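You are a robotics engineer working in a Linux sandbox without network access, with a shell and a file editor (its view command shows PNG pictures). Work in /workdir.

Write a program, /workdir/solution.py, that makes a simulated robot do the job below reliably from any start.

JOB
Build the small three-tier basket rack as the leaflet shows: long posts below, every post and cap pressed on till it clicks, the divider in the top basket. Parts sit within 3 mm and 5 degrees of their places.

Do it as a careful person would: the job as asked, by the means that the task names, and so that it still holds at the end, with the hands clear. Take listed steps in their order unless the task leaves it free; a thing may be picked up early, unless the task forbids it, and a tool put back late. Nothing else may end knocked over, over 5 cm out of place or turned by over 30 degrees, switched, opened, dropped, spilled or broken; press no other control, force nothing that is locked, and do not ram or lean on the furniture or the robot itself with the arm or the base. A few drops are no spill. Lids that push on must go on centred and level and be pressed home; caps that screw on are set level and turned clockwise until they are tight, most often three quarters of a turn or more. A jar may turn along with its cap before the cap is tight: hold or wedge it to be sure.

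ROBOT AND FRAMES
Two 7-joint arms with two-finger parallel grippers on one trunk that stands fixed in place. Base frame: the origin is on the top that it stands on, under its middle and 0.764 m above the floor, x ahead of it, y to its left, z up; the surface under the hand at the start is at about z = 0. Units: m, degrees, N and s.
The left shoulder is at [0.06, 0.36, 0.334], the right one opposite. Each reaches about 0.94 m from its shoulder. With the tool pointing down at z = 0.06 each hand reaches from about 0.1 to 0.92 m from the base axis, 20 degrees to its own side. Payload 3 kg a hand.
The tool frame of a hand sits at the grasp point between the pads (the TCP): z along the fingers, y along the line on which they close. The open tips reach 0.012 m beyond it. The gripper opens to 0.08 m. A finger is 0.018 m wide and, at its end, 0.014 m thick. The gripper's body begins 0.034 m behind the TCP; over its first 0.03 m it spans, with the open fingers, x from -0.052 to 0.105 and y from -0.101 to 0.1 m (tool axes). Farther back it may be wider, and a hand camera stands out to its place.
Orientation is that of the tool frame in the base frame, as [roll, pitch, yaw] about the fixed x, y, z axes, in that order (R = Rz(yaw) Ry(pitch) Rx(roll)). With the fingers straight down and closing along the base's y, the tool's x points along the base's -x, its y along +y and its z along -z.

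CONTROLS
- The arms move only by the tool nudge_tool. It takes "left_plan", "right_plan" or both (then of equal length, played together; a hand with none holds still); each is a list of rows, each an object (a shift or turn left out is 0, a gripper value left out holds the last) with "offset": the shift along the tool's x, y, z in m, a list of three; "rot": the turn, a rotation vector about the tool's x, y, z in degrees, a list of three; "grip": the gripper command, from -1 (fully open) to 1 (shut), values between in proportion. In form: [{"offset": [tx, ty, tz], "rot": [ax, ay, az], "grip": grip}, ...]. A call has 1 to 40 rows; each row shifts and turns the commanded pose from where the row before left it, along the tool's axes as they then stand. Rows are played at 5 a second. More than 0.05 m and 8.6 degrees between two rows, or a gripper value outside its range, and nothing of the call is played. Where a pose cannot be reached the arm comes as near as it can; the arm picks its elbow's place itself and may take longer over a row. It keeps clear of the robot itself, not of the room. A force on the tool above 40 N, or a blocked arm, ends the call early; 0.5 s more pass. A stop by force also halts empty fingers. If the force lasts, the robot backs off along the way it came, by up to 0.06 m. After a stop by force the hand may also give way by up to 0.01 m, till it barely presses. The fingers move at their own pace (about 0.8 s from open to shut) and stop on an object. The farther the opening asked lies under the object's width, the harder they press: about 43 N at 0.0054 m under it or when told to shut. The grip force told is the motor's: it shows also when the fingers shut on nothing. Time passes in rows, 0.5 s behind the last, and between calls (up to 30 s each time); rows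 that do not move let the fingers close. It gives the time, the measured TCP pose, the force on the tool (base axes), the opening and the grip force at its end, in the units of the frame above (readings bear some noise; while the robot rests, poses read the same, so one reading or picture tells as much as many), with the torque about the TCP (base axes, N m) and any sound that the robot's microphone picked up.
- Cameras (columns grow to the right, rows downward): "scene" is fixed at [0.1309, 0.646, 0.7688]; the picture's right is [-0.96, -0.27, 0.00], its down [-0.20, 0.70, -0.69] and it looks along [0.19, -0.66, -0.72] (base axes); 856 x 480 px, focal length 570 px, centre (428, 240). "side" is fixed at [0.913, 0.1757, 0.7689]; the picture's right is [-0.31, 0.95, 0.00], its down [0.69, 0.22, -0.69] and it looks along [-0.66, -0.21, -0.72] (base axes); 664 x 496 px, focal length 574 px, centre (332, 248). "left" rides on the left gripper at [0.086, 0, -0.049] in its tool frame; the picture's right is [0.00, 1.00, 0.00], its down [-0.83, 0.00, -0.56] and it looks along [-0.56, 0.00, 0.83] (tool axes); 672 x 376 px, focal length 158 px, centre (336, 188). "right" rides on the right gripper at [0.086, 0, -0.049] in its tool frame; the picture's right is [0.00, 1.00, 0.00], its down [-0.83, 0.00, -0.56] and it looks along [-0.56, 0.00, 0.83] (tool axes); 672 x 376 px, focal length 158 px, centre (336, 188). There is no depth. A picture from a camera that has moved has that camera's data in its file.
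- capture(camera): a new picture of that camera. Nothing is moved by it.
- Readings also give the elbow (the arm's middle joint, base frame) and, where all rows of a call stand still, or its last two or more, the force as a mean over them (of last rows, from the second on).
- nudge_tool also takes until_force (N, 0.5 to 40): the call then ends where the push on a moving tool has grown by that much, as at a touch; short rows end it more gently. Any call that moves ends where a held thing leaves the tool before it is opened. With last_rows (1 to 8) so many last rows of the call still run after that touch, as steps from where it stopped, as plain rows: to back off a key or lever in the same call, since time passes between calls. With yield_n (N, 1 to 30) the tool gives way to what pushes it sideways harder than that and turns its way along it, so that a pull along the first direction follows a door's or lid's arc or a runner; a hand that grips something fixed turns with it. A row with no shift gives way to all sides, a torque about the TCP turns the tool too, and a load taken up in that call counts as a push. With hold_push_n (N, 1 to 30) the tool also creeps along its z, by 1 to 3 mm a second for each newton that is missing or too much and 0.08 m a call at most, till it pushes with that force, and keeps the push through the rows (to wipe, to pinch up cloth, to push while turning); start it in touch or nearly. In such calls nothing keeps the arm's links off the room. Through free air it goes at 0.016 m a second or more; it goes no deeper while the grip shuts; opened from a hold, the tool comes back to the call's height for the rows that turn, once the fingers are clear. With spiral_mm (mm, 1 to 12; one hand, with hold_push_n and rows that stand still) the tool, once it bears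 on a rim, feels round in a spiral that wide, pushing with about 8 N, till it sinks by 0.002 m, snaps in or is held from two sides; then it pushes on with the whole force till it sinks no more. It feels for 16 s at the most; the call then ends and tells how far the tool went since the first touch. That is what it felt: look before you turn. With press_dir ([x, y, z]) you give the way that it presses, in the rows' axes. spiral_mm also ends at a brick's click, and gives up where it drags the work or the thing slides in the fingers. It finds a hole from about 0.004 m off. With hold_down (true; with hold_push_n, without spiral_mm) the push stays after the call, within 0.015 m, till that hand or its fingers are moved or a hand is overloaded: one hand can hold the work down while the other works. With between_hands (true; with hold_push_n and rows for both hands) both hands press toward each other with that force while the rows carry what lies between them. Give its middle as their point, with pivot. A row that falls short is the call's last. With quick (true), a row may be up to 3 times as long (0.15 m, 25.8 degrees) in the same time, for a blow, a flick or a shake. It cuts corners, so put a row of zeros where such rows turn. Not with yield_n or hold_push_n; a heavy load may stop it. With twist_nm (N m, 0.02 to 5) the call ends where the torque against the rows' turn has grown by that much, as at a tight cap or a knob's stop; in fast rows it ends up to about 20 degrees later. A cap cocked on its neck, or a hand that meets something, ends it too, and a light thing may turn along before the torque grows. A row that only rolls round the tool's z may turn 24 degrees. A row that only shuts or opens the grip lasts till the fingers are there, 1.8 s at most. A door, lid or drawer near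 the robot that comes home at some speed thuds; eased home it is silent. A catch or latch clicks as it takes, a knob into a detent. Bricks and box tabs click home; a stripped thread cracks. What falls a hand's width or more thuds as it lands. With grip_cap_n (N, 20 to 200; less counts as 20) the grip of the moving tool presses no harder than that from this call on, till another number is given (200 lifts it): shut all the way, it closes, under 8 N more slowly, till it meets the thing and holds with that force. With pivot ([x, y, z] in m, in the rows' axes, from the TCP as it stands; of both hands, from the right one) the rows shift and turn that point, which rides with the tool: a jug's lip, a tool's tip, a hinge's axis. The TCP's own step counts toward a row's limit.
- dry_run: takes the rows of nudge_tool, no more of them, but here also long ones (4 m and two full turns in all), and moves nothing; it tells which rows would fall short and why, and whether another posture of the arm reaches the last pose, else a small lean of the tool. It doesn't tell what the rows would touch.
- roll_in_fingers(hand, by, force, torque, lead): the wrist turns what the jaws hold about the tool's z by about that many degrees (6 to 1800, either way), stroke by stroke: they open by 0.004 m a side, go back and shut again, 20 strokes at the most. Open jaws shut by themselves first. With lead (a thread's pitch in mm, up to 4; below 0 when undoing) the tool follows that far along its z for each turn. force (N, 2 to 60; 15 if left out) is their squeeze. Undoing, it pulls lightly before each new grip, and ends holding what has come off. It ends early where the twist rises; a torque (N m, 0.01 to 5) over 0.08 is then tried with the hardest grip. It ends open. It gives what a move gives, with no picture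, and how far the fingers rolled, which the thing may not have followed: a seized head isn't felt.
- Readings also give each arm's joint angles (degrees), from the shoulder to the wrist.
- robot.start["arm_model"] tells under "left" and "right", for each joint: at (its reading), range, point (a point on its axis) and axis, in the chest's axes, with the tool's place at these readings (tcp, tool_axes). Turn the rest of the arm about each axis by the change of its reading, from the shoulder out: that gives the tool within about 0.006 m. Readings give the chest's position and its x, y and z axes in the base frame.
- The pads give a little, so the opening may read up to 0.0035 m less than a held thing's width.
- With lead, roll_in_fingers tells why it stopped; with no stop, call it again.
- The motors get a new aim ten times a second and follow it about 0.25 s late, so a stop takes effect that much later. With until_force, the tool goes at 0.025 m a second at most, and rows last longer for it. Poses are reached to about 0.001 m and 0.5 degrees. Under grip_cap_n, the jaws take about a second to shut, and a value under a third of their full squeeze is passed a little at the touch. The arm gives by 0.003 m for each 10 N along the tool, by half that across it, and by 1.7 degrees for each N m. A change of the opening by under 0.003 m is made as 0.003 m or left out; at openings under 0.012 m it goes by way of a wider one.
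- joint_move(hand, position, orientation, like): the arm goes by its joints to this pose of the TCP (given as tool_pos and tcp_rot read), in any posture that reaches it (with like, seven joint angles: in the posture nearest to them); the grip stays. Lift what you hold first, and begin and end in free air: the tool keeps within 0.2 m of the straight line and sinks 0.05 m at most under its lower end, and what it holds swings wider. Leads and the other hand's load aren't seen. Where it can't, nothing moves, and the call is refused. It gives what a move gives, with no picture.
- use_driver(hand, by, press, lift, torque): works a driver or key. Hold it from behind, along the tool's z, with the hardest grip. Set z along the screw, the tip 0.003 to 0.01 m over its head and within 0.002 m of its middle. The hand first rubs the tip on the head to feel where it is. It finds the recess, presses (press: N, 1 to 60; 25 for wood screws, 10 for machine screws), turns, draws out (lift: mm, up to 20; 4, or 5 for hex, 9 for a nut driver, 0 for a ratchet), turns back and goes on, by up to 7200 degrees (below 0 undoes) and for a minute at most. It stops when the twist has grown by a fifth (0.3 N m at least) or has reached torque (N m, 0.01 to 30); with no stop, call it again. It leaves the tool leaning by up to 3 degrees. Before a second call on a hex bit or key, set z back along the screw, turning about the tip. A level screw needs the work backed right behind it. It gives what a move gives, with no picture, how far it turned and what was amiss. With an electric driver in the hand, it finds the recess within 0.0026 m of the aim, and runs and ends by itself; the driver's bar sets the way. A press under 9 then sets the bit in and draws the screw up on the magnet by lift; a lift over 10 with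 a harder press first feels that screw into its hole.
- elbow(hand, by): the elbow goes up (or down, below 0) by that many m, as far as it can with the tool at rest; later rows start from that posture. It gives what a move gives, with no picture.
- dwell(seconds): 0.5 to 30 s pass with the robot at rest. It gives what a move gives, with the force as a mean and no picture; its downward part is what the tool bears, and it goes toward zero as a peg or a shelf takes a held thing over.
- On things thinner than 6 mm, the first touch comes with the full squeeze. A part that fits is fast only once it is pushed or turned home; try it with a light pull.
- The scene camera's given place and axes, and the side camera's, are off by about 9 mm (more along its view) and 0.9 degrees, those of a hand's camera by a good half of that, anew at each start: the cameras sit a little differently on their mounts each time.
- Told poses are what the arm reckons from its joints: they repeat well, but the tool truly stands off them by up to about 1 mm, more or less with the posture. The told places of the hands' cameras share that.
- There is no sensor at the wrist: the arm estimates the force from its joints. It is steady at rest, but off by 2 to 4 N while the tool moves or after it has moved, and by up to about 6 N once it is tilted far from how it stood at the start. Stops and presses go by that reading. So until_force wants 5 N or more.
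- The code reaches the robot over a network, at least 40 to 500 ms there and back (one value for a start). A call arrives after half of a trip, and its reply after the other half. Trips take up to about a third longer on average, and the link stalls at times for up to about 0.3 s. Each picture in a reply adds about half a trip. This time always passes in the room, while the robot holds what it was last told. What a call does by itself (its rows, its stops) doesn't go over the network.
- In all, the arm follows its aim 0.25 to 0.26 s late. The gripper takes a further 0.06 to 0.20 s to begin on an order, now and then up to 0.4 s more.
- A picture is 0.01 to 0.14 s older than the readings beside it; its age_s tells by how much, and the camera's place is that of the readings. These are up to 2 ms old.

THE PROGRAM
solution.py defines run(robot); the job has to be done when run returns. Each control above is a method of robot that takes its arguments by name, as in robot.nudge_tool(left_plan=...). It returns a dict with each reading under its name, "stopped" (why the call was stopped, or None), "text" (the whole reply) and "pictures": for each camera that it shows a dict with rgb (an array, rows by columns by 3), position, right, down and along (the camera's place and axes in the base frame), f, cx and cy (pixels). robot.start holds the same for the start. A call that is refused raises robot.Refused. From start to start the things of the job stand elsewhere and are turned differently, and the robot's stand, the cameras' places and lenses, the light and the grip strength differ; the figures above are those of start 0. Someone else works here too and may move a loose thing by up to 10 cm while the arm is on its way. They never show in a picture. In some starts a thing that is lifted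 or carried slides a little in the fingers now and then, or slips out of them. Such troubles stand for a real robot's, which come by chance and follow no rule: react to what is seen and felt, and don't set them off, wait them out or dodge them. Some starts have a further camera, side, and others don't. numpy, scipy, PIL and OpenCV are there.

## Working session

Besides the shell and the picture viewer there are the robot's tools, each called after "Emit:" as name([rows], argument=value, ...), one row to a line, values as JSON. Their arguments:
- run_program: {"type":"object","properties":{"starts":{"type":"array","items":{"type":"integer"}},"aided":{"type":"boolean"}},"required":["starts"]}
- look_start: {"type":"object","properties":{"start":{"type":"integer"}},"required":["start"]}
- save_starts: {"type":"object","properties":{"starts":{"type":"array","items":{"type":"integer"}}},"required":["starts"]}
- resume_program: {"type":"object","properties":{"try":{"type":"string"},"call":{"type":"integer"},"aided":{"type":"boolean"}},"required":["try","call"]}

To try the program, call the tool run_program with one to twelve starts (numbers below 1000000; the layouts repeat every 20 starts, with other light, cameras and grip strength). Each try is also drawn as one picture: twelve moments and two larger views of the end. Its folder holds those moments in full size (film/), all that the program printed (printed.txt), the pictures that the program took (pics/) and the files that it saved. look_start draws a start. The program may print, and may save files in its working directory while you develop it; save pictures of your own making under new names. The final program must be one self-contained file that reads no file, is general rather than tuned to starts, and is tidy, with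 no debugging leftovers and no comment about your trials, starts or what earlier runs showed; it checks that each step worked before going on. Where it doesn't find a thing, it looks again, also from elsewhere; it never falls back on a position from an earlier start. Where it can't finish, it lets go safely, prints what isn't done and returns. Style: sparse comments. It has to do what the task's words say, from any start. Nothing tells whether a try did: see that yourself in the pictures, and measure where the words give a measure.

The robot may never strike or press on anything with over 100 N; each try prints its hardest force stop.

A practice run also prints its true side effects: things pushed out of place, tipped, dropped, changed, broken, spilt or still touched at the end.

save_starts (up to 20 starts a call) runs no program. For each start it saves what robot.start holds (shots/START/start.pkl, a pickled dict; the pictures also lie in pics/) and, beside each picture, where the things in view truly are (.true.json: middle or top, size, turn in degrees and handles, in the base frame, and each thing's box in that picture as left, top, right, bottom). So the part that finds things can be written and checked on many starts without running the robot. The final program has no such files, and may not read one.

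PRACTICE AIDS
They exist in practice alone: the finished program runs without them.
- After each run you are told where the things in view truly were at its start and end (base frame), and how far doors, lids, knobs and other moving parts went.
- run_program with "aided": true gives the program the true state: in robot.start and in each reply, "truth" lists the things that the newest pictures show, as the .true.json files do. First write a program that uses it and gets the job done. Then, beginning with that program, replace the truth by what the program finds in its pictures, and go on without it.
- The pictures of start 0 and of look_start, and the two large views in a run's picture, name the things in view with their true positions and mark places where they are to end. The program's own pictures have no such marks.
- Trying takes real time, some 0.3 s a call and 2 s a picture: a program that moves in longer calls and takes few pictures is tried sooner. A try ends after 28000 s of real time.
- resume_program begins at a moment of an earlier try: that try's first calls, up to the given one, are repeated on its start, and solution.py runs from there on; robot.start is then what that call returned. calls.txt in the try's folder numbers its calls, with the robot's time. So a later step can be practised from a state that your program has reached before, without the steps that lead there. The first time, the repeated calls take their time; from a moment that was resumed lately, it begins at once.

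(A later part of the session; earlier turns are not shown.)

```bash
cd /workdir && cat src/e_plan.py
```

```text
OPENING = {'long post': 0.032, 'short post': 0.032, 'cap': 0.027, 'basket': 0.030, 'divider': 0.016}
EASY, TIGHT = 2.3, 3.0


def places():
    """The leaflet's steps: each kind with its places, as seen from the footed basket."""
    steps, z = [], 0.0
    for post in ('long post', 'short post'):
        steps.append((post, [pose((*c, z)) for c in CORNERS]))
        z += LENGTH[post] - SPIGOT + BOSS
        steps.append(('basket', [pose((0, 0, z))]))
    steps.append(('cap', [pose((*c, z)) for c in CORNERS]))
    return steps + [('divider', [pose((0, 0, z - BASKET_HEIGHT + FLOOR), turn('z', 90))])]


def spins(kind):
    """The turns about its own axis that leave a part as it was."""
    return [pose(rotation=turn('z', yaw)) for yaw in range(0, 360, 10 if kind in ROUND else 180)]


def grasps(kind, light=False):
    """Tool poses in the part's axes, each with its drawback. Light ones will carry a cap but not press it."""
    if kind == 'basket':
        return [(pose((x, 0.0635, 0.001), turn('x', -WALL_SLOPE) @ pointing(yaw, pitch)), abs(x) * 20 + abs(pitch) / 10)
                for x in (0, -0.025, 0.025) for yaw in (0, 180) for pitch in (0, -15, 15)]
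    if kind == 'divider':
        return [(pose((x, 0, 0.052 - abs(x) / 2.5), pointing(0, pitch)), abs(x) * 30 + abs(pitch) / 30)
                for x in (0, -0.03, 0.03) for pitch in range(-40, 41, 5)]
    pitches = (0, -10, 10, -20, 20, -30, 30, -45, 45, -60, 60)
    if kind != 'cap':
        return [(pose((0, 0, LENGTH[kind] - 0.028), pointing(0, pitch)), abs(pitch) / 20) for pitch in pitches]
    ways = product((0.0025, 0.006, 0.009), pitches[:6], (0, -12, 12)) if light else product([0.0025], pitches, [0])
    return [(pose((0, 0, tips + np.radians(abs(pitch)) * 0.009 + 0.012 * np.cos(np.radians(pitch))),
                  pointing(0, pitch, roll)), abs(pitch) / 20 + abs(roll) / 8 + (tips - 0.0025) * 100)
            for tips, pitch, roll in ways]


def centred(kind, hold):
    """Where the shutting jaws bring a part that lies so in the tool's axes."""
    if kind == 'basket':
        return hold
    axis = hold[:3, 2] * (1, 0, 1) if kind in ROUND else np.array([0, np.sign(hold[1, 1]), 0])
    swing = Rotation.align_vectors([axis], [hold[:3, 2 if kind in ROUND else 1]])[0].as_matrix()
    touched = hold[:3, 3] - hold[:3, 2] * (hold[:3, 2] @ (hold[:3, 3] - UP * 0.004))
    return pose(touched * (1, 0, 1) + swing @ (hold[:3, 3] - touched), swing @ hold[:3, :3])


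def gap_to_boxes(points, boxes):
    low, high = np.array(boxes).transpose(1, 0, 2)[:, :, None]
    outside = np.maximum(np.maximum(low - points, points - high), 0)
    return np.sqrt((outside ** 2).sum(2).min(initial=1.0))


def pinch(gap, least, ample):
    """0 with ample room, 1 with the least that will do, inf with less."""
    return np.where(gap < least, np.inf, np.clip((ample - gap) / (ample - least), 0, 1) ** 2)


class Room:
    """What an arm has to keep clear of: the parts, the board and what stands round it."""

    def __init__(self, board, parts, more=()):
        self.board = board
        self.points = np.vstack([apply(p.T, p.shape.skin) for p in parts] + [board.top[:1], *more])
        self.tree = cKDTree(self.points)

    def wrist_gap(self, balls):
        gaps = self.tree.query(balls, distance_upper_bound=0.12)[0]
        return np.minimum(gaps, self.board.headroom(balls)[1]).min(1) - 0.054

    def arm_strain(self, arm, poses, seed=None):
        q, joints, axes, room = arm.solve(poses, seed)
        wrist, heel = joints[:, 4], poses[:, :3, 3] - 0.207 * poses[:, :3, 2]
        balls = [wrist + (joints[:, 3] - wrist) * s for s in (0, 0.15, 0.3, 0.5)]
        balls += [wrist + axes[:, 5] * 0.035, (wrist + heel) / 2, heel, joints[:, 6]]
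        # The arm picks its own elbow, so the wrist may end up on any side of the tool.
        ring = np.array(lathe([(0.088, -0.207)], sides=10)) @ poses[:, :3, :3].transpose(0, 2, 1) + poses[:, None, :3, 3]
        return (pinch(room, 4, 30) + pinch(self.wrist_gap(np.stack(balls, 1)), 0.006, 0.04)
                + np.clip(1 - self.wrist_gap(ring) / 0.01, 0, 2.5) + ((q[:, 6] - arm.range[6].mean()) / 250) ** 2)

    def hand_strain(self, poses, opening, load=None, spare=0.0):
        pieces = [(finger_boxes(opening), 0.001, 0.012), (HAND, 0.003, 0.02)] + ([([load], 0.0, 0.01)] if load else [])
        cost = np.zeros(len(poses))
        for boxes, least, ample in pieces:
            corners = np.vstack([box(*b) for b in boxes]) @ poses[:, :3, :3].transpose(0, 2, 1) + poses[:, None, :3, 3]
            height, around = self.board.headroom(corners)
            cost += pinch(height.min(1) - spare, least, 2 * least + 1e-4) + pinch(around.min(1) - spare, least, ample)
        for i in np.flatnonzero(np.isfinite(cost)):
            local = apply(inverse(poses[i]), self.points)
            for boxes, least, ample in pieces:
                low, high = np.min(boxes, (0, 1)) - ample - spare, np.max(boxes, (0, 1)) + ample + spare
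                near = local[((local > low) & (local < high)).all(1)]
                cost[i] += pinch(gap_to_boxes(near, boxes) - spare, least, ample)
        return cost

    def strain(self, arm, poses, opening, load=None, spare=0.0):
        """How tight each tool pose is, for room and for reach; inf where it will not do."""
        poses = np.asarray(poses)
        cost = self.hand_strain(poses, opening, load, spare)
        open_ = np.isfinite(cost)
        if open_.any():
            cost[open_] += self.arm_strain(arm, poses[open_])
        return cost

    def easiest(self, arm, poses, opening, extra=0.0):
        """The easiest of the poses that the tool can come straight down to: (strain, index)."""
        extra = np.broadcast_to(extra, len(poses))
        cost, checked = self.strain(arm, poses, opening) + extra, set()
        while np.isfinite(cost.min()) and cost.argmin() not in checked:
            i = cost.argmin()
            shaft = [raised(poses[i], h) for h in np.arange(0, max(0.28 - poses[i][2, 3], 0.05), 0.02)]
            cost[i] = self.strain(arm, shaft, opening).max() + extra[i]
            checked.add(i)
        return cost.min(), cost.argmin()


Move = namedtuple('Move', 'cost arm part grasp target')


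class World:
    """What is known of the parts, and the moves that this allows."""

    def __init__(self, arms):
        self.arms, self.board = arms, None
        self.rack, self.loose, self.to_do = [], [], places()

    @property
    def parts(self):
        return self.rack + self.loose

    def missing(self):
        return list((Counter(KIT) - Counter(p.kind for p in self.parts)).elements())

    def room(self, without=None, steps=0, more=()):
        """The room as it is, or as it will be so many steps on."""
        built = [Part(kind, self.rack[0].T @ T) for kind, Ts in self.to_do[:steps] for T in Ts if kind != 'cap']
        kinds = [kind for kind, _ in self.to_do]
        gone = set(kinds[:steps]) - set(kinds[steps:])
        return Room(self.board, built + [p for p in self.parts if p is not without and p.kind not in gone], more)

    @staticmethod
    def take(room, arm, part, choices):
        """The easiest of these grasps, in any spin: (strain, grasp)."""
        turned = [(spin @ grasp, drawback) for grasp, drawback in choices for spin in spins(part.kind)]
        poses = [part.T @ grasp for grasp, _ in turned]
        slant = np.array([abs(T[2, 1]) - abs(grasp[2, 1]) for T, (grasp, _) in zip(poses, turned)])
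        extra = np.array([drawback for _, drawback in turned]) + (np.maximum(slant, 0) / 0.15) ** 2
        cost, i = room.easiest(arm, poses, OPENING[part.kind], extra)
        return cost, turned[i][0]

    def put(self, room, arm, kind, targets, grasp):
        """The easiest way to bring a part so held to one of the targets: (strain, target's index, spin)."""
        choices = list(product(range(len(targets)), spins(kind)))
        poses = np.array([targets[k] @ spin @ grasp for k, spin in choices])
        # The camera sees most of the rack from outside it.
        outward = unit((poses[:, :3, 3] - self.rack[0].middle) * (1, 1, 0))
        cost, i = room.easiest(arm, poses, OPENING[kind], 0.2 * (1 - (poses[:, :3, 0] * outward).sum(1)))
        return (cost, *choices[i])

    def next_move(self, last_arm):
        """The easiest way to bring a part of the present step to one of its open places."""
        kind, slots = self.to_do[0]
        targets, moves = [self.rack[0].T @ T for T in slots], []
        for arm, part in product(self.arms, [p for p in self.loose if p.kind == kind]):
            room = self.room(part)
            # What stands close to the rack only gets harder to reach, so it goes first.
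            bias = 0.4 * (arm is not last_arm) + 8 * np.linalg.norm((part.middle - self.rack[0].middle)[:2])
            for choice in sorted(grasps(kind), key=lambda g: g[1]):
                if bias + choice[1] < min([m.cost for m in moves], default=np.inf):
                    cost, grasp = self.take(room, arm, part, [choice])
                    if np.isfinite(cost):
                        more, k, _ = self.put(room, arm, kind, targets, grasp)
                        moves.append(Move(bias + cost + more, arm, part, grasp, k))
        return min((m for m in moves if np.isfinite(m.cost)), key=lambda m: m.cost, default=None)

    def touch(self, arm, part, more=()):
        """The easiest way to set shut fingertips on a post or cap of the rack: (strain, tool pose)."""
        top, leans = apply(part.T, (0, 0, LENGTH[part.kind])), (0, -10, 10, -20, 20)
        poses = np.array([pose(top - 0.012 * R[:, 2], R) for R in
                          (pointing(*angles) for angles in product(range(0, 360, 20), leans, leans))])
        outward = unit((top - self.rack[0].middle) * (1, 1, 0))
        drawback = (np.arccos(np.minimum(-poses[:, 2, 2], 1)) / 0.3) ** 2 + 0.6 * (1 - poses[:, :3, 0] @ outward)
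        cost, i = self.room(part, more=more).easiest(arm, poses, 0.0, drawback)
        return cost, poses[i]

    def touch_both(self, pair):
        """The easiest way to have a hand on each of two parts: (arm, part, tool pose) for each."""
        ways = []
        for (first, second), (one, other) in product((self.arms, self.arms[::-1]), (pair, pair[::-1])):
            if (one.middle[1] - other.middle[1]) * first.side > -0.03:
                cost, A = self.touch(first, one)
                more, B = self.touch(second, other, [first.skin(A)])
                ways.append((cost + more, [(first, one, A), (second, other, B)]))
        cost, way = min(ways, key=lambda w: w[0])
        return way if np.isfinite(cost) else None

    def reach(self, part, steps, light):
        """How hard a part will be to take so many steps on: (strain, grasp, arm)."""
        room = self.room(part, steps)
        return min(((*self.take(room, arm, part, grasps(part.kind, light)), arm) for arm in self.arms), key=lambda w: w[0])

    def clearing_move(self):
        """A move that takes a cap away from where the growing rack would shut it in."""
        kinds = [kind for kind, _ in self.to_do]
        if 'cap' not in kinds:
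            return None
        # There is most free board, and the rack is still low, just before the short posts go on.
        last, roomy = kinds.index('cap'), max(kinds.index('cap') - 2, 0)
        ways = []
        for cap in (p for p in self.loose if p.kind == 'cap' and p.cleared_at != last):
            in_the_end = self.reach(cap, last, False)[0]
            if in_the_end > (EASY if last else 99):
                cost, grasp, arm = self.reach(cap, 0, True)
                later = self.reach(cap, roomy, True)[0] if roomy else in_the_end
                if np.isfinite(cost) and (not roomy or later > max(cost + 0.7, TIGHT)):
                    ways.append((Move(cost, arm, cap, grasp, None), later))
        for move, later in sorted(ways, key=lambda w: w[0].cost):
            more, spot = self.free_spot(move, roomy or last, light=roomy > 0)
            move.part.cleared_at = last
            if more + 0.3 < later:
                return move._replace(target=spot)
        return None

    def free_spot(self, move, steps, light):
        """Where on the board a part can be stood now and be taken again so many steps on: (strain, pose)."""
        part, now, later = move.part, self.room(move.part), self.room(move.part, steps)
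        cells = GRID[::10, ::10].reshape(-1, 3) + UP * BOARD_Z
        free = (self.board.margin(cells) > 0.018) & (cKDTree(now.points[:, :2]).query(cells[:, :2])[0] > 0.026)
        for basket in (p for p in self.parts if p.shape.pink):
            free &= (abs(apply(inverse(basket.T), cells)[:, :2]) > RIM).any(1)
        cells = cells[free]
        held, best = inverse(centred(part.kind, inverse(move.grasp))), (np.inf, None)
        choices = [g for g in grasps(part.kind, light) if g[1] < 1.2]
        away = np.minimum(np.linalg.norm(cells - self.rack[0].middle, axis=1), 0.27)
        for rank, i in enumerate(np.argsort(np.linalg.norm(cells - part.middle, axis=1) - 6 * away)):
            cost = self.put(now, move.arm, part.kind, [pose(cells[i])], held)[0]
            if cost < best[0]:
                again = min(self.take(later, arm, Part(part.kind, pose(cells[i])), choices)[0] for arm in self.arms)
                if max(cost, again) < best[0] and (light or again < EASY):
                    best = max(cost, again), pose(cells[i])
            if best[0] < 1.3 + rank / 80:
                break
        return best
```

```bash
cd /workdir && cat src/f_job.py; cat tail.py; cat mk.sh lg.py sh.sh ed.py res.py snaps.py
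```

```text
GRIPPED = {'long post': 0.0148, 'short post': 0.0148, 'cap': 0.0177, 'basket': 0.009, 'divider': 0.003}
ENTRY = {'long post': PEG, 'short post': SPIGOT - BOSS, 'cap': SPIGOT - BOSS, 'basket': SPIGOT, 'divider': 0.030}
HOLD_DOUBT = {'long post': (0.7, 0.7, 1.5, 0.3, 2, 0.01), 'short post': (0.7, 0.7, 1.5, 0.3, 2, 0.01),
              'cap': (0.3, 0.3, 0.3, 0.3, 1, 0.01), 'basket': (3, 1.5, 2, 3, 3, 1), 'divider': (1, 0.7, 1.5, 0.5, 3, 0.5)}
SEARCH = [(0, 0), (0, 0), (1.2, 0), (-1.2, 0), (0, 1.0), (0, -1.0), (2.4, 0), (-2.4, 0)]
OVER_LOOSE = 0.125
ATTEMPTS = 3


class Job:
    def __init__(self, robot):
        self.link = Link(robot)
        self.world = World([Arm(self.link, 'left'), Arm(self.link, 'right')])
        self.arm = self.helper = self.held = self.hold = self.errand = None

    # Getting about

    def park(self, arm):
        arm.move(raised(arm.aim, max(0.42 - arm.aim[2, 3], 0.001)),
                 pose((0.40, 0.62 * arm.side, 0.5), pointing(30 * arm.side)))
        arm.raise_elbow()

    def use(self, arm):
        """Makes this the working arm, with the other one out of the way."""
        for other in (self.arm, self.helper):
            if other not in (arm, None):
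                self.park(other)
        self.arm, self.helper = arm, None

    def route(self, goal, opening):
        """Up, across and down to the goal, by the lowest way that has room; None if there is none."""
        start, load = self.arm.aim, None
        room = self.world.room(self.held, more=[self.helper.skin(self.helper.T)] if self.helper else [])
        under = np.vstack([box(*b) for b in HAND + finger_boxes(opening)])
        if self.held:
            corners = apply(self.hold, self.held.shape.vertices)
            load, under = (corners.min(0), corners.max(0)), np.vstack([under, corners])
        step = difference(goal, start)
        if np.linalg.norm(step[:2]) < 0.012 and np.linalg.norm(step[3:]) < 0.15:
            return [goal]
        lowest = OVER_LOOSE - min((under @ T[2, :3]).min() for T in (start, goal))
        for z in np.arange(max(start[2, 3], goal[2, 3], lowest), 0.56, 0.025):
            first, second = raised(start, z - start[2, 3]), raised(goal, z - goal[2, 3])
            if np.isfinite(room.strain(self.arm, self.arm.between(first, second), opening, load, 0.012)).all():
                return [first, second, goal]
        return None

    def travel(self, goal, opening=None):
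        way = self.route(goal, self.arm.opening if opening is None else opening)
        if way is None:
            raise Trouble(f'no free way for the {self.arm.name} arm')
        if len(way) > 1:
            self.arm.move(*way[:2], opening=opening)
            self.arm.raise_elbow()
        if len(way) == 1 or np.linalg.norm(difference(goal, self.arm.aim)) > 0.002:
            self.arm.move(goal, opening=opening)

    # Looking

    def look(self):
        """A picture of the scene; what is in the hand only hides it."""
        view = self.arm.look()
        if self.held:
            view.free *= view.uncovered([apply(view.tool @ self.hold, s.vertices) for s in self.held.shape.solids])
        return view

    def look_from(self, spot, yaw, pitch=0):
        """A picture from over the spot, as low as there is room for; none if there is no room."""
        poses = [pose((*spot[:2], z + 0.08 * bool(self.held)), pointing(yaw, pitch)) for z in (0.18, 0.22, 0.27, 0.32, 0.37)]
        for goal, strain in zip(poses, self.world.room(self.held).strain(self.arm, poses, 0.08, spare=0.02)):
            if strain < 3.5 and self.route(goal, 0.08):
                self.travel(goal, None if self.held else 0.08)
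                return [self.look()]
        return []

    def tour(self, arm):
        """Pictures of the board's middle and of the end that is far from this arm, from all sides."""
        self.use(arm)
        far, middle, near = apply(self.world.board.T, [(0.03, -0.22 * arm.side, 0), (0.02, 0, 0), (-0.03, 0, 0)])
        yaws = np.array([30, -90, -210]) * arm.side
        stops = [(far, yaw) for yaw in yaws] + [(middle, yaw) for yaw in yaws[::-1]] + [(middle, 0, 30), (near, 0, -15)]
        return [view for stop in stops for view in self.look_from(*stop)]

    def first_survey(self):
        """Finds the board and the baskets, and calibrates both hand cameras on them."""
        world, views = self.world, []
        for arm in world.arms:
            self.park(arm)
        self.use(world.arms[0])
        for y in (0.2, 0.0, -0.2):
            self.arm.move(pose((0.38, y, 0.38), pointing(0, 25)), opening=0.08)
            views.append(self.arm.look())
        learn_wood(self.arm.camera, views)
        world.board, views = Board(views), []
        for arm in world.arms:
            seen = self.tour(arm)
            learn_wood(arm.camera, seen)
            views += seen
        spots = [T for T in basket_spots(views, 0.057) if world.board.margin(T[:3, 3]) > -0.03]
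        if len(spots) < 3:
            raise Trouble('not all baskets are in sight')
        baskets, cameras = [Part('basket', T) for T in spots[:3]], [arm.camera for arm in world.arms]
        fit([Body([b], (10, 10, 4, 0.5, 0.5, 5)) for b in baskets], views, baskets, (8, 5, 3, 2), cameras)
        baskets.sort(key=lambda b: -b.T[2, 3])
        baskets = [standing(kind, b.T) for kind, b in zip(('footed basket', 'basket', 'basket'), baskets)]
        fit([resting(b) for b in baskets], views, baskets, (3, 2, 2), cameras)
        for view in views:
            view.grade()
        world.board = Board(views)
        world.board.find_leaflet(views)
        world.rack, world.loose = baskets[:1], baskets[1:]
        self.update(views)

    def track_rack(self, views, others=(), reaches=(5, 3, 2, 2), tilt=0.25):
        rack = self.world.rack
        level = standing('footed basket', rack[0].T).T @ inverse(rack[0].T)
        for part in rack:
            part.T = level @ part.T
        fit([Body(rack, (4, 4, 0.5 + tilt, tilt, tilt, 2)), *others], views, self.world.parts, reaches)

    def update(self, views):
        """Brings what is known of the parts into line with the views."""
        world = self.world
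        self.track_rack(views)
        if share(world.rack, views, world.parts) < 0.35:
            self.refind_rack(views)
        scene = [p for p in world.parts if p is not self.held]
        for part in [p for p in world.loose if p is not self.held]:
            close = nearest(views, part.middle, 6)
            fit([resting(part)], close, scene, (4, 2, 2))
            seen, expected = support([part], close, scene)
            if expected > 15 and seen < 0.35 * expected:
                world.loose.remove(part)
        if 'basket' in world.missing():
            for T in basket_spots(views, BOARD_Z + BASKET_HEIGHT, [p for p in world.parts if p.shape.pink]):
                basket = Part('basket', T)
                fit([Body([basket], (10, 10, 3, 2, 2, 5))], views, world.parts, (8, 5, 3, 2))
                if 'basket' in world.missing() and share([basket], views, world.parts) > 0.45:
                    world.loose.append(basket)
        wanted = [kind for kind in world.missing() if kind != 'basket']
        hidden_by = [p for p in world.parts if not p.shape.pink]
        world.loose += find_white(views, world.board, world.parts, hidden_by, wanted)

    def refind_rack(self, views):
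        rack = self.world.rack
        top = max((p for p in rack if p.shape.pink), key=lambda p: p.T[2, 3])
        shape, best = [inverse(top.T) @ p.T for p in rack], (0.0, [p.T for p in rack])
        for spot, spin in product(basket_spots(views, top.T[2, 3]), spins('basket')):
            for part, T in zip(rack, shape):
                part.T = spot @ spin @ T
            self.track_rack(views, reaches=(8, 5, 3, 2))
            moved = difference(rack[0].T, best[1][0])
            sure = share(rack, views, rack) - 0.3 * np.linalg.norm(moved[:2]) - 0.01 * abs(moved[5])
            best = max(best, (sure, [p.T for p in rack]), key=lambda b: b[0])
        for part, T in zip(rack, best[1]):
            part.T = T
        if best[0] < 0.35:
            raise Trouble('the rack is not to be found')

    def survey(self):
        """Looks round from where the hand is, and all over if something is still missing."""
        world = self.world
        if not world.rack:
            return self.first_survey()
        here = apply(world.board.T, np.clip(apply(inverse(world.board.T), self.arm.T[:3, 3]), (-0.03, -0.25, 0), (0.05, 0.25, 0)))
        views = [view for yaw in (30, -90, -210) for view in self.look_from(here, yaw * self.arm.side)]
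        self.update(views)
        if world.missing() and not self.held:
            self.update([view for arm in sorted(world.arms, key=lambda a: a is not self.arm) for view in self.tour(arm)])

    # Taking and setting

    def take(self, move):
        arm, part, world = move.arm, move.part, self.world
        self.use(arm)
        for _ in range(3):
            goal, was = part.T @ move.grasp, part.middle
            self.travel(raised(goal, part.span[1] + 0.026 - goal[2, 3]), OPENING[part.kind])
            view = arm.look()
            fit([resting(part)], [view], world.parts, (6, 4, 2, 2))
            if share([part], [view], world.parts) < 0.3:
                raise Trouble(f'the {part.kind} is no longer where it was')
            if np.linalg.norm(part.middle - was) < 0.004:
                break
        goal = part.T @ move.grasp
        arm.settle(raised(goal, arm.T[2, 3] - goal[2, 3] - 0.008), 0.0008)
        if not arm.sink(arm.T[2, 3] - goal[2, 3], 9):
            raise Trouble(f'the fingers met something at the {part.kind}')
        arm.settle(goal, 0.0008)
        arm.grip(0)
        self.held, self.hold = part, centred(part.kind, inverse(arm.T) @ part.T)
        self.check_grip()
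        arm.rise(0.03)

    def gripped(self):
        return abs(self.arm.opening - GRIPPED[self.held.kind]) < min(0.003, GRIPPED[self.held.kind] / 2)

    def check_grip(self):
        if not self.gripped():
            raise Trouble(f'the {self.held.kind} is not in the fingers')

    def sight(self, tilt=0.25):
        """Measures the held part and the rack in one picture; tells how well the rack shows."""
        self.check_grip()
        view, part = self.arm.look(), self.held
        part.T = view.tool @ self.hold
        self.track_rack([view], [Body([part], HOLD_DOUBT[part.kind], view.tool)], tilt=tilt)
        self.hold = inverse(view.tool) @ part.T
        return share(self.world.rack, [view], self.world.parts)

    def let_go(self):
        arm, part = self.arm, self.held
        part.T = arm.T @ self.hold
        arm.ease()
        arm.grip(OPENING[part.kind])
        self.held = None
        arm.rise(part.span[1] + 0.035 - arm.T[2, 3])

    def stand(self, spot):
        """Stands the held part on the board."""
        arm, part, world = self.arm, self.held, self.world
        cost, _, spin = world.put(world.room(part), arm, part.kind, [spot], inverse(self.hold))
        goal = spot @ spin @ inverse(self.hold)
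        self.travel(raised(goal, 0.02))
        self.check_grip()
        arm.sink(0.016, 8)
        arm.sink(0.006, 5, step=0.001)
        self.let_go()
        part.T = spot
        view = arm.look()
        fit([resting(part)], [view], world.parts, (6, 4, 2, 2))
        if share([part], [view], world.parts) < 0.3:
            raise Trouble(f'the {part.kind} does not stand where it was put')

    def start_on(self, place):
        """Lowers the held part till it has begun to go onto its place on the rack."""
        arm, part, rack = self.arm, self.held, self.world.rack
        entry = ENTRY[part.kind]

        def tool(height):
            return raised(rack[0].T @ place, height) @ inverse(self.hold)

        if part.kind == 'basket':
            self.travel(tool(entry + 0.05))
            self.sight()
        self.travel(tool(entry + 0.016))
        for offset in SEARCH:
            clear = self.sight()
            if clear < 0.25:
                raise Trouble('the rack is no longer where it was')
            aside = arm.T[:3, :2] @ offset * (1e-3, 1e-3, 0)
            arm.settle(shifted(tool(entry + 0.010), aside), 0.001)
            arm.settle(shifted(tool(entry + 0.0035), aside), 0.0004)
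            free, hold = arm.push, self.hold
            # On a miss the rack may tip instead of pushing back, so a picture has to confirm it.
            if arm.sink(0.008, 6, step=0.0006) and arm.push < free + 4 and self.sight(tilt=3) > 0.7 * clear:
                off = difference(part.T, rack[0].T @ place)
                if np.linalg.norm(off[:2]) < 0.003 and off[2] < entry - 0.002 and np.linalg.norm(off[3:5]) < 0.04:
                    self.hold = hold
                    return
            arm.line(raised(arm.aim, 0.02), step=0.004)
        raise Trouble(f'the {part.kind} does not go on')

    def mount(self):
        """Brings the held part to one of its open places and pushes it home."""
        arm, part, world = self.arm, self.held, self.world
        kind, slots = world.to_do[0]
        cost, k, spin = world.put(world.room(part), arm, kind, [world.rack[0].T @ T for T in slots], inverse(self.hold))
        clicks = self.link.clicks
        self.start_on(slots[k] @ spin)
        arm.sink(difference(arm.T @ self.hold, world.rack[0].T @ slots[k])[2] + 0.001, 5, step=0.0015)
        # The bare footed basket would tip under a push on one corner; its posts are pressed in pairs.
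        if kind in ('short post', 'cap') and self.link.clicks == clicks:
            arm.press(30, 0.004)
        part.clicked = self.link.clicks > clicks
        self.let_go()
        part.T = world.rack[0].T @ slots.pop(k) @ spin
        world.loose.remove(part)
        world.rack.append(part)
        self.track_rack([arm.look()])

    def press_pair(self, part):
        """Presses a post or cap home while the other hand holds down the opposite corner."""
        world = self.world
        opposite = max((p for p in world.rack if p.kind == part.kind), key=lambda p: np.linalg.norm(p.middle - part.middle))
        touches = world.touch_both([part, opposite])
        if not touches:
            raise Trouble(f'the hands cannot both get at the {part.kind}s')
        for arm, _, goal in sorted(touches, key=lambda t: t[0] is not self.arm):
            if arm is not self.arm:
                self.arm, self.helper = arm, self.arm
            self.travel(raised(goal, 0.02), 0.0)
        for arm, one, goal in touches:
            arm.settle(raised(goal, 0.004), 0.001)
            if arm.sink(0.008, 5, step=0.001) and arm.push < 3:
                raise Trouble(f'the {one.kind} is not under the fingers')
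        for arm, one, _ in touches:
            if not one.clicked:
                one.clicked = arm.press(35, 0.004)
                arm.ease()
        for arm, _, _ in touches:
            arm.rise(0.025)
        self.track_rack([self.look()])
        if not (part.clicked and opposite.clicked):
            raise Trouble(f'a {part.kind} did not click')

    def step(self):
        world = self.world
        kind, slots = world.to_do[0]
        if not slots:
            unclicked = [p for p in world.rack if p.kind in ROUND and not p.clicked]
            return self.press_pair(unclicked[0]) if unclicked else world.to_do.pop(0)
        if not self.held:
            move = world.clearing_move() if len(slots) == len(CORNERS) else None
            self.errand = move or world.next_move(self.arm)
            if not self.errand:
                raise Trouble(f'no {kind} is within reach')
            self.take(self.errand)
        if isinstance(self.errand.target, np.ndarray):
            self.stand(self.errand.target)
        else:
            self.mount()

    def back_off(self):
        if self.held and not self.gripped():
            self.world.loose.remove(self.held)
            self.held = None
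        for arm in filter(None, (self.arm, self.helper)):
            arm.aim = arm.T
            arm.rise(0.04)
        if self.arm:
            self.use(self.arm)

    def build(self):
        for attempt in range(ATTEMPTS):
            try:
                self.back_off()
                self.survey()
                while self.world.to_do:
                    self.step()
                break
            except Trouble as trouble:
                print(f'Looking again: {trouble}.')
        self.use(None)


def run(robot):
    Job(robot).build()

# ---- development logging (not part of the final program)
import pickle, traceback, time as _time
np.set_printoptions(precision=2, suppress=True, linewidth=200)
_log = []; _views = []; _S = {'n': 0, 'job': None}
def log(*a):
    with open('log.txt', 'a') as f: print(*a, file=f)
def _mm(v): return np.round(np.asarray(v) * 1000, 1)
def _d(A, B):
    d = difference(A, B); return np.r_[d[:3] * 1000, np.degrees(d[3:])].round(1)
_call = Link.call
def call(self, control, **k):
    r = _call(self, control, **k); _S['n'] += 1
    h = k.get('hand') or ('left' if 'left_plan' in k else 'right' if 'right_plan' in k or not (_S['job'] and getattr(_S['job'], 'arm', None)) else _S['job'].arm.name)
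    odd = [l for l in r['text'].splitlines() if ':' not in l or not (l.startswith(('left_', 'right_', 'chest', 'time', 'truth', 'things')))]
    odd = [l for l in odd if 'joints allow' not in l]
    log(f"  #{_S['n']} t{r['time']:.0f} {h[0]}{len(k.get(h + '_plan', [])) or control} {_mm(r[h + '_tool_pos'])} F{np.round(r[h + '_ft_force'], 1)} w{r[h + '_gripper_width'] * 1000:.1f}",
        f"u{k['until_force']}" if 'until_force' in k else '', np.round(r[h + '_joint angles']).astype(int) if (len(k.get(h + '_plan', [])) > 8 or control != 'nudge_tool') and 'until_force' not in k else '', ' | '.join(odd)[:200])
    return r
Link.call = call
_look = Arm.look
def look(self):
    b = self.bias.copy(); rob = self.link.robot; cap = rob.capture; got = []
    class P:
        def capture(s, **k): got.append(cap(**k)); return got[0]
    self.link.robot = P()
    try: v = _look(self)
    finally: self.link.robot = rob
    _S['n'] += 1; v.n = _S['n']; v.hand = self.name; v.truth = got[0].get('truth'); v.opening = self.opening; _S['view'] = v
    log(f"  #{_S['n']} look {self.name} bias{_mm(self.bias)}")
    return v
Arm.look = look
def _snap(tag):
    j = _S['job']; v = _S.get('view')
    if v is None or j.world.board is None: return
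    rec = dict(tag=tag, n=v.n, hand=v.hand, opening=v.opening, seat=v.camera.seat.copy(), wood=v.camera.wood, truth=v.truth, told=v.told,
               parts=[(p.kind, p.T.copy(), 'rack' if p in j.world.rack else 'held' if p is j.held else 'loose') for p in j.world.parts],
               extra=[{k: x for k, x in vars(p).items() if k not in ('kind', 'T', 'shape')} for p in j.world.parts],
               arms=[dict({k: x for k, x in vars(a).items() if k not in ('link', 'camera')}, camera=dict(vars(a.camera))) for a in j.world.arms], arm=j.arm and j.arm.name,
               board=dict(vars(j.world.board)), to_do=[(k, list(T)) for k, T in j.world.to_do], hold=j.hold, calls=_S['n'])
    with open('snaps.pkl', 'ab') as f: pickle.dump(rec, f)
def restore(robot, rec):
    j = Job.__new__(Job); j.link = Link(robot); arms = []; _S['job'] = j; _S['n'] = rec['calls']
    j.link.call('dwell', seconds=0.5)
    for d in rec['arms']:
        a = Arm.__new__(Arm); vars(a).update(d); a.link = j.link; a.camera = Camera(); vars(a.camera).update(d['camera']); arms.append(a)
        if a.aim is None: a.aim = a.T
    w = j.world = World(arms); w.board = Board.__new__(Board); vars(w.board).update(rec['board']); w.to_do = rec['to_do']
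    j.held = j.helper = None; j.errand = Move(0, 0, 0, 0, 0); j.hold = rec['hold']; j.arm = {a.name: a for a in arms}.get(rec['arm'])
    for (k, T, where), extra in zip(rec['parts'], rec['extra']):
        p = Part(k, T); vars(p).update(extra); (w.rack if where == 'rack' else w.loose).append(p)
        if where == 'held': j.held = p
    return j
def _wrap(name, after=None):
    f = getattr(Job, name)
    def g(self, *a, **k):
        _S['job'] = self; t = _time.process_time()
        info = ''
        if a and isinstance(a[0], Move):
            m = a[0]; T = m.part.T @ m.grasp
            info = f'{m.part.kind} {_mm(m.part.middle)} {m.arm.name} cost {m.cost:.1f} yaw {np.degrees(np.arctan2(-T[0, 1], T[1, 1])):.0f} pitch {np.degrees(np.arcsin(-T[2, 0])):.0f}'
        if name != 'sight': log(f'{name} {info}')
        hold = self.hold
        try: r = f(self, *a, **k)
        except Trouble as e:
            log(f'TROUBLE in {name}: {e}'); _snap(name + ' trouble'); raise
        if after: after(self, hold, r)
        _snap(name)
        return r
    setattr(Job, name, g)
def _sighted(j, hold, r):
    P = j.world.parts; v = _S['view']
    log(f'  sight hold change {_d(j.hold, hold)} rack {_mm(j.world.rack[0].T[:3, 3])} {heading(j.world.rack[0].T):.1f} lean {lean(j.world.rack[0].T):.1f} share held {share([j.held], [v], P):.2f} rack {share(j.world.rack, [v], P):.2f}')
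def _mounted(j, *_):
    v = _S['view']; P = j.world.parts; p = j.world.rack[-1]; q = Part(p.kind, p.T.copy()); Q = [x for x in P if x is not p] + [q]
    fit([Body([q], (2, 2, 3, 3, 3, 2 if p.kind not in ROUND else 0.01))], [v], Q, (4, 2, 2))
    log('  mounted', p.kind, 'clicked', p.clicked, 'off', _d(q.T, p.T), f'share {share([p], [v], P):.2f} rack {_mm(j.world.rack[0].T[:3, 3])} {heading(j.world.rack[0].T):.1f}')
def _listed(j, *_):
    log('  parts', [(p.kind, _mm(p.middle).round().astype(int).tolist(), round(lean(p.T))) for p in j.world.loose], 'missing', j.world.missing())
for _n, _a in (('first_survey', None), ('update', _listed), ('take', None), ('stand', None), ('mount', _mounted), ('sight', _sighted), ('let_go', None), ('back_off', None), ('press_pair', None)):
    if hasattr(Job, _n): _wrap(_n, _a)
_run = run
def run(robot):
    try: experiment(restore(robot, pickle.loads(STATE))) if 'STATE' in globals() else _run(robot)
    except Exception:
        log(traceback.format_exc()); print(traceback.format_exc()[-600:])
    print('cpu', round(_time.process_time()), 'calls', _S['n'])
#!/bin/sh
cd /workdir; cat src/*.py tail.py $@ > solution.py; python3 -m py_compile solution.py && echo built
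# python3 lg.py RUN [all] : compact event log
import sys,re,glob
for d in sorted(glob.glob(f'/workdir/runs/{sys.argv[1]}*')):
    print('==',d.split('/')[-1]); out=[]; last=''
    try: L=open(d+'/log.txt').read().splitlines()
    except OSError: continue
    for l in L:
        m=re.match(r'  #(\d+) t(\d+)',l)
        if m:
            last=f'#{m[1]}'
            if 'heard' in l: out.append('*'+l.split('heard:')[1].split('|')[0].strip())
            if 'stopped' in l and 'as much as was asked' not in l: out.append(f'[{last} '+l[l.index('stopped'):][:90]+']')
        elif l.startswith('take'):
            w=l.split(); out.append(f"\n{last} take {l[5:].split('[')[0]}{'L' if 'left' in l else 'R'} c{w[w.index('cost')+1]}")
        elif l.startswith('  sight'):
            v=[float(x) for x in l.split('[')[1].split(']')[0].split()]; big=max(map(abs,v[:3]))>1.5 or max(map(abs,v[3:]))>2
            out.append('s'+(str(v) if big else ''))
        elif l.startswith('  mounted'):
            out.append('ok'+l.split('off')[1].split('rack')[0].rstrip() if 'basket' in l or 'divider' in l else 'ok')
        elif l.startswith('TROUBLE'): out.append(f'\n{last} '+l)
        elif l.startswith(('stand','press_pair')): out.append(('\n'+last+' ' if l[0]=='p' else '')+l.strip())
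        elif l.startswith('  parts'): out.append('upd missing'+l.split('missing')[1])
        elif l.startswith('Traceback') or 'Error' in l: out.append('\n'+l)
        elif l.startswith('  note'): out.append(l[6:])
    print(' '.join(out)); print('end',[l[:14] for l in L if l.startswith('  #') and ' t' in l][-1:])
show () 
{ 
    awk -v a=$2 -v b=$3 '{ if (match($0,/^  #[0-9]+/)) n=substr($0,4,RLENGTH-3)+0; if (n>=a && n<=b) print }' runs/$1/log.txt | grep -v '#.* look ' | cut -c1-${4:-190}
}
def sub(f,a,b):
    s=open(f).read(); assert s.count(a)==1,(f,a,s.count(a)); open(f,'w').write(s.replace(a,b))
def between(f,a,b,new):
    s=open(f).read(); assert s.count(a)==1,(f,a,s.count(a)); i=s.index(a); j=s.index(b,i+1) if b else len(s)
    open(f,'w').write(s[:i]+new+s[j:])
# python3 res.py RUN SNAPINDEX expfile : builds solution.py that resumes from that snapshot
import sys,subprocess
from snaps import *
run,i,exp=sys.argv[1],int(sys.argv[2]),sys.argv[3]
r=load(run)[i]; r['truth']=None
if 'arms' not in r:
    st=pickle.load(open('shots/0/start.pkl','rb'))
    class L: reply=st
    r['arms']=[]
    for n in ('left','right'):
        a=Arm(L,n); d={k:x for k,x in vars(a).items() if k not in('link','camera')}; d['aim']=None; d['camera']=dict(seat=r['seat'],wood=r['wood']); r['arms'].append(d)
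    r['arm']=r['hand']; r['extra']=[{} for p in r['parts']]
open('state.txt','w').write('STATE = '+repr(pickle.dumps(r,protocol=4))+'\n')
subprocess.run(['./mk.sh','state.txt',exp]); print(r['tag'],'resume at call',r['calls'])
from dev import *
from PIL import Image
import os
def load(run):
    out=[]
    with open(f'/workdir/runs/{run}/snaps.pkl','rb') as f:
        while True:
            try: out.append(pickle.load(f))
            except EOFError: return out
def view_of(run,rec):
    best=None
    for j in glob.glob(f'/workdir/runs/{run}/pics/*_{rec["hand"]}.json'):
        d=json.load(open(j)); d=d.get('camera',d)
        e=np.linalg.norm(np.array(d['position'])-rec['told'][:3,3])+1e-6*abs(int(os.path.basename(j).split('_')[0])-rec['n'])
        if best is None or e<best[0]: best=(e,j,d)
    e,j,d=best; d=dict(d); d['rgb']=np.array(Image.open(j[:-4]+'png').convert('RGB'))
    c=Camera(); c.seat=rec['seat']; c.wood=rec['wood']
    v=View(d,c,rec['opening']); v.file=j; return v
def parts_of(rec):
    P=[]
    for k,T,w in rec['parts']:
        p=Part(k,T.copy()); p.where=w; P.append(p)
    return P
```

```bash
cd /workdir; cat dev.py; cat u11.py; ls shots runs; python3 lg.py 013
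```

```text
import glob, json, pickle, sys, time
exec(''.join(open(f).read() for f in sorted(glob.glob('/workdir/src/*.py'))))
np.set_printoptions(precision=2,suppress=True,linewidth=170)
NAMES={'small footed basket':'footed basket','small basket':'basket','long post':'long post','short post':'short post','post cap':'cap','basket divider':'divider'}
def truth_parts(things):
    out=[]
    for t in things:
        k=NAMES.get(t['name'])
        if not k: continue
        x,y,z=t['centre']; f,top=t['foot_top_z']
        if k=='footed basket': T=pose((x,y,top-0.012),turn('z',t['yaw']))
        elif k=='basket': T=pose((x,y,top),turn('z',t['yaw']))
        elif k=='divider': T=pose((x,y,f),turn('z',t['yaw']+90))
        else: T=pose((x,y,f))
        out.append(Part(k,T))
    return out
def truth(s):
    th={}
    for f in glob.glob(f'/workdir/shots/{s%20}/pics/*.true.json'):
        for t in json.load(open(f))['things']: th[(t['name'],tuple(t['centre']))]=t
    return truth_parts(th.values())
def survey_views(s,run='007'):
    data=pickle.load(open(f'/workdir/runs/{run}_start{s}/survey.pkl','rb'))[0]
    cams={'left':Camera(),'right':Camera()}
    vs=[]
    for h,p,o in data:
        v=View(p,cams[h],o); v.hand=h; vs.append(v)
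    return vs,cams
def overlay(view,parts,scene=None,sc=2,reach=2,crop=None,flip=True):
    im=cv2.resize(view.rgb[...,::-1].astype(np.uint8),None,fx=sc,fy=sc,interpolation=cv2.INTER_CUBIC)
    allp=[]
    for p in parts:
        e=Edges(view,p,scene or parts,reach)
        if not len(e.points): continue
        px=view.project(apply(p.T,e.points))[0]; allp.append(px)
        for q,f,w,x in zip(px,e.found,e.weight,e.expected):
            c=(0,255,0) if w>0.3*x else (255,128,0)
            cv2.circle(im,tuple((((q+0.5)*sc-0.5)*16).round().astype(int)),10,c,-1,cv2.LINE_AA,4)
    if crop is not None:
        c=(view.project(np.array(crop[0]))[0]*sc).astype(int); r=crop[1]*sc
        im=cv2.copyMakeBorder(im,r,r,r,r,0); c=np.clip(c,0,[672*sc,376*sc]); im=im[c[1]:c[1]+2*r,c[0]:c[0]+2*r]
    return np.ascontiguousarray(im[::-1,::-1]) if flip else im
def sheet(ims,cols,out):
    H=max(i.shape[0] for i in ims);W=max(i.shape[1] for i in ims)
    ims=[cv2.copyMakeBorder(i if i.ndim==3 else cv2.cvtColor(i,cv2.COLOR_GRAY2BGR),0,H-i.shape[0],0,W-i.shape[1],0) for i in ims]
    while len(ims)%cols: ims.append(ims[0]*0)
    cv2.imwrite(out,np.vstack([np.hstack(ims[i:i+cols]) for i in range(0,len(ims),cols)]))
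def show(d): return np.r_[d[:3]*1000,np.degrees(d[3:])]
def rectify(view,T,half=(0.02,0.02),res=0.0001,grid=0.005):
    xs=np.arange(-half[0],half[0]+res/2,res); ys=np.arange(-half[1],half[1]+res/2,res)
    X,Y=np.meshgrid(xs,ys); px=view.project(apply(T,np.stack([X,Y,0*X],-1)))[0]
    im=np.clip(view.read(view.rgb,px,cv2.INTER_CUBIC),0,255)[...,::-1].astype(np.uint8).copy()
    if grid:
        for x in np.arange(-round(half[0]/grid),round(half[0]/grid)+1)*grid:
            for y in np.arange(-round(half[1]/grid),round(half[1]/grid)+1)*grid:
                cv2.circle(im,(int(round((x+half[0])/res)),int(round((y+half[1])/res))),2 if x==0 and y==0 else 1,(255,255,0),-1)
    return im
from dev import *
def setup(s):
    st=pickle.load(open(f'shots/{s}/start.pkl','rb'))
    class R: start=st
    L=Link(R); arms=[Arm(L,'left'),Arm(L,'right')]; P=truth(s)
    F=[p for p in P if p.kind=='footed basket'][0]; D=[p for p in P if p.kind=='long post']
    D.sort(key=lambda p:p.T[1,3]); a=np.degrees(np.arctan2(*(D[-1].T[:2,3]-D[0].T[:2,3])[::-1]))-90
    b=Board.__new__(Board); b.T=pose(D[0].T[:3,3],turn('z',a))@pose((0.086,-0.165,0)); b.half=np.array([0.168,0.377])
    st=np.linspace(-1,1,15); b.top=apply(b.T,[(x*b.half[0],y*b.half[1],0) for x in st for y in st]); b.leaflet=b.behind(0.015,30,0)
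    return arms,P,F,b
def ang(T): return round(float(np.degrees(np.arctan2(-T[0,1],T[1,1])))),round(float(np.degrees(np.arcsin(-T[2,0]))))
if __name__=='__main__':
  for s in map(int,sys.argv[1:]):
    arms,P,F,b=setup(s); t=time.time()
    full=[F]+[Part(k,F.T@T) for k,Ts in places() for T in Ts if k!='divider']
    out=[]
    for p in P:
        if p.kind in('cap','divider'):
            rest=[q for q in P if q.kind in ('cap','divider') and q is not p and p.kind=='cap']
            r=Room(b,full+rest); c=min((c,a.name[0],ang(p.T@g)) for a in arms for c,g in ways_to_take(r,a,p))
            txt=f'{p.kind[0]}{(p.T[:2,3]*1000).round().astype(int)} {c[0]:.1f}{c[1]}{c[2]}'
            if c[0]>2.5 and p.kind=='cap':
                r=Room(b,[q for q in P if q is not p]); c=min((c,a.name[0],ang(p.T@g)) for a in arms for c,g in ways_to_take(r,a,p)); txt+=f' NOW {c[0]:.1f}{c[2]}'
            out.append(txt)
    print(s,round(time.time()-t),' | '.join(out),flush=True)
runs:
002_start0
003_start0
004_start0
005_start0
006_start0
007_start0
007_start12
007_start16
007_start18
007_start2
007_start9
008_start0
009_start0
010_start0
011_start0
012_start0
013_start0
013_start1
013_start2
013_start3
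014_start1

shots:
0
1
10
11
12
13
14
15
16
17
18
19
2
3
4
5
6
7
8
9
== 013_start0
upd missing [] 
#50 take long post R c1.5 s s ok 
#71 take long post R c2.0 s s ok 
#96 take long post R c2.5 s s ok 
#115 take long post R c3.2 s s ok 
#139 press_pair *snap *snap 
#165 press_pair *snap *snap 
#192 take basket R c2.5 s[-0.0, -1.6, 1.1, 0.1, 0.1, -0.2] s s ok [-0. -0. -0.  0. -0. -0.] share 0.87 
#219 take cap L c0.6 stand 
#235 take cap L c1.5 stand 
#251 take cap R c2.7 stand 
#268 take short post L c2.5 
#271 TROUBLE in take: right arm falls short 
Traceback (most recent call last): 
AttributeError: 'float' object has no attribute 'astype'
end ['  #272 t425 r4']
== 013_start1
upd missing ['cap'] 
#50 take long post R c1.6 s s ok 
#72 take long post R c2.2 s s ok 
#97 take long post R c2.7 s s ok 
#116 take long post R c4.0 s s ok 
#141 press_pair *snap *snap 
#163 press_pair *snap *snap 
#188 take basket R c3.0 s s s ok [-0.2 -0.3 -0.3  0.1  0.3 -0.1] share 0.79 
#216 take cap L c1.9 stand 
#233 take cap L c2.7 stand 
#250 take short post L c1.9 s s s *snap ok 
#288 take short post L c2.4 s s *snap ok 
#322 take short post L c2.6 s s s *snap ok 
#359 take short post L c2.8 
#361 TROUBLE in take: left arm falls short upd missing ['cap'] upd missing [] 
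#421 take short post L c3.3 
#424 TROUBLE in take: no free way for the left arm upd missing [] 
#431 take short post L c2.9 s s *snap ok 
#459 take basket L c3.4 s s s s s s s [#512 stopped in row 1 (left hand): the force on the tool passed its limit at 41 N (the readings] 
#512 TROUBLE in mount: the left hand met something
end ['  #514 t782 le']
== 013_start2
upd missing [] 
#50 take long post R c1.6 s s ok 
#75 take long post R c2.0 s s ok 
#94 take long post R c2.5 s s ok 
#115 take long post R c3.3 s s ok 
#135 press_pair *snap *snap 
#160 press_pair *snap *snap 
#186 take basket R c2.5 [#196 stopped in row 6 (right hand): the held thing left the tool; the commanded pose is now the] 
#196 TROUBLE in mount: right arm: stopped in row 6 (right hand): the held thing left the tool; the commanded pose is now the measured one upd missing [] 
#207 take basket R c2.4 s s s s s s s 
#260 TROUBLE in mount: the rack is no longer where it was upd missing [] [#270 stopped in row 2 (right hand): the held thing left the tool; the commanded pose is now the] 
#270 TROUBLE in mount: right arm: stopped in row 2 (right hand): the held thing left the tool; the commanded pose is now the measured one
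end ['  #271 t445 r2']
== 013_start3
upd missing [] 
#49 take cap L c3.4 stand 
#68 take long post R c1.9 s s ok 
#94 take long post R c2.0 s s ok 
#117 take long post R c2.5 s[-1.6, -0.2, 1.6, 0.0, -1.3, 0.0] s ok 
#142 take long post R c3.2 s[-1.8, -0.6, 1.2, 0.5, -1.4, 0.0] s ok 
#165 press_pair *snap *snap 
#190 press_pair *snap *snap 
#217 take basket R c2.5 s s s ok [ 0.1 -0.  -0.1  0.  -0.   0. ] share 0.91 
#245 take cap L c1.4 stand 
#262 take cap L c1.2 stand 
#278 take cap L c1.9 
#281 TROUBLE in take: the cap is no longer where it was upd missing [] 
#288 take cap L c2.5 stand [#301 stopped in row 6 (left hand): the force on the tool passed its limit at 40 N (the readings] 
#304 take short post L c2.2 s s *snap ok 
#335 take short post L c2.4 s s *snap ok 
#365 take short post L c2.6 s s *snap ok 
#390 take short post L c3.4 s s *snap ok 
#419 take basket L c2.9 s s s ok [ 0.  0. -0. -0. -0. -0.] share 0.90 
#441 take cap L c3.4 s s *snap ok 
#471 take cap L c3.5 s s *snap ok 
#494 take cap L c4.2 s 
#505 TROUBLE in mount: the rack is no longer where it was 
#514 TROUBLE in update: the rack is not to be found
end ['  #516 t1012 l']
```

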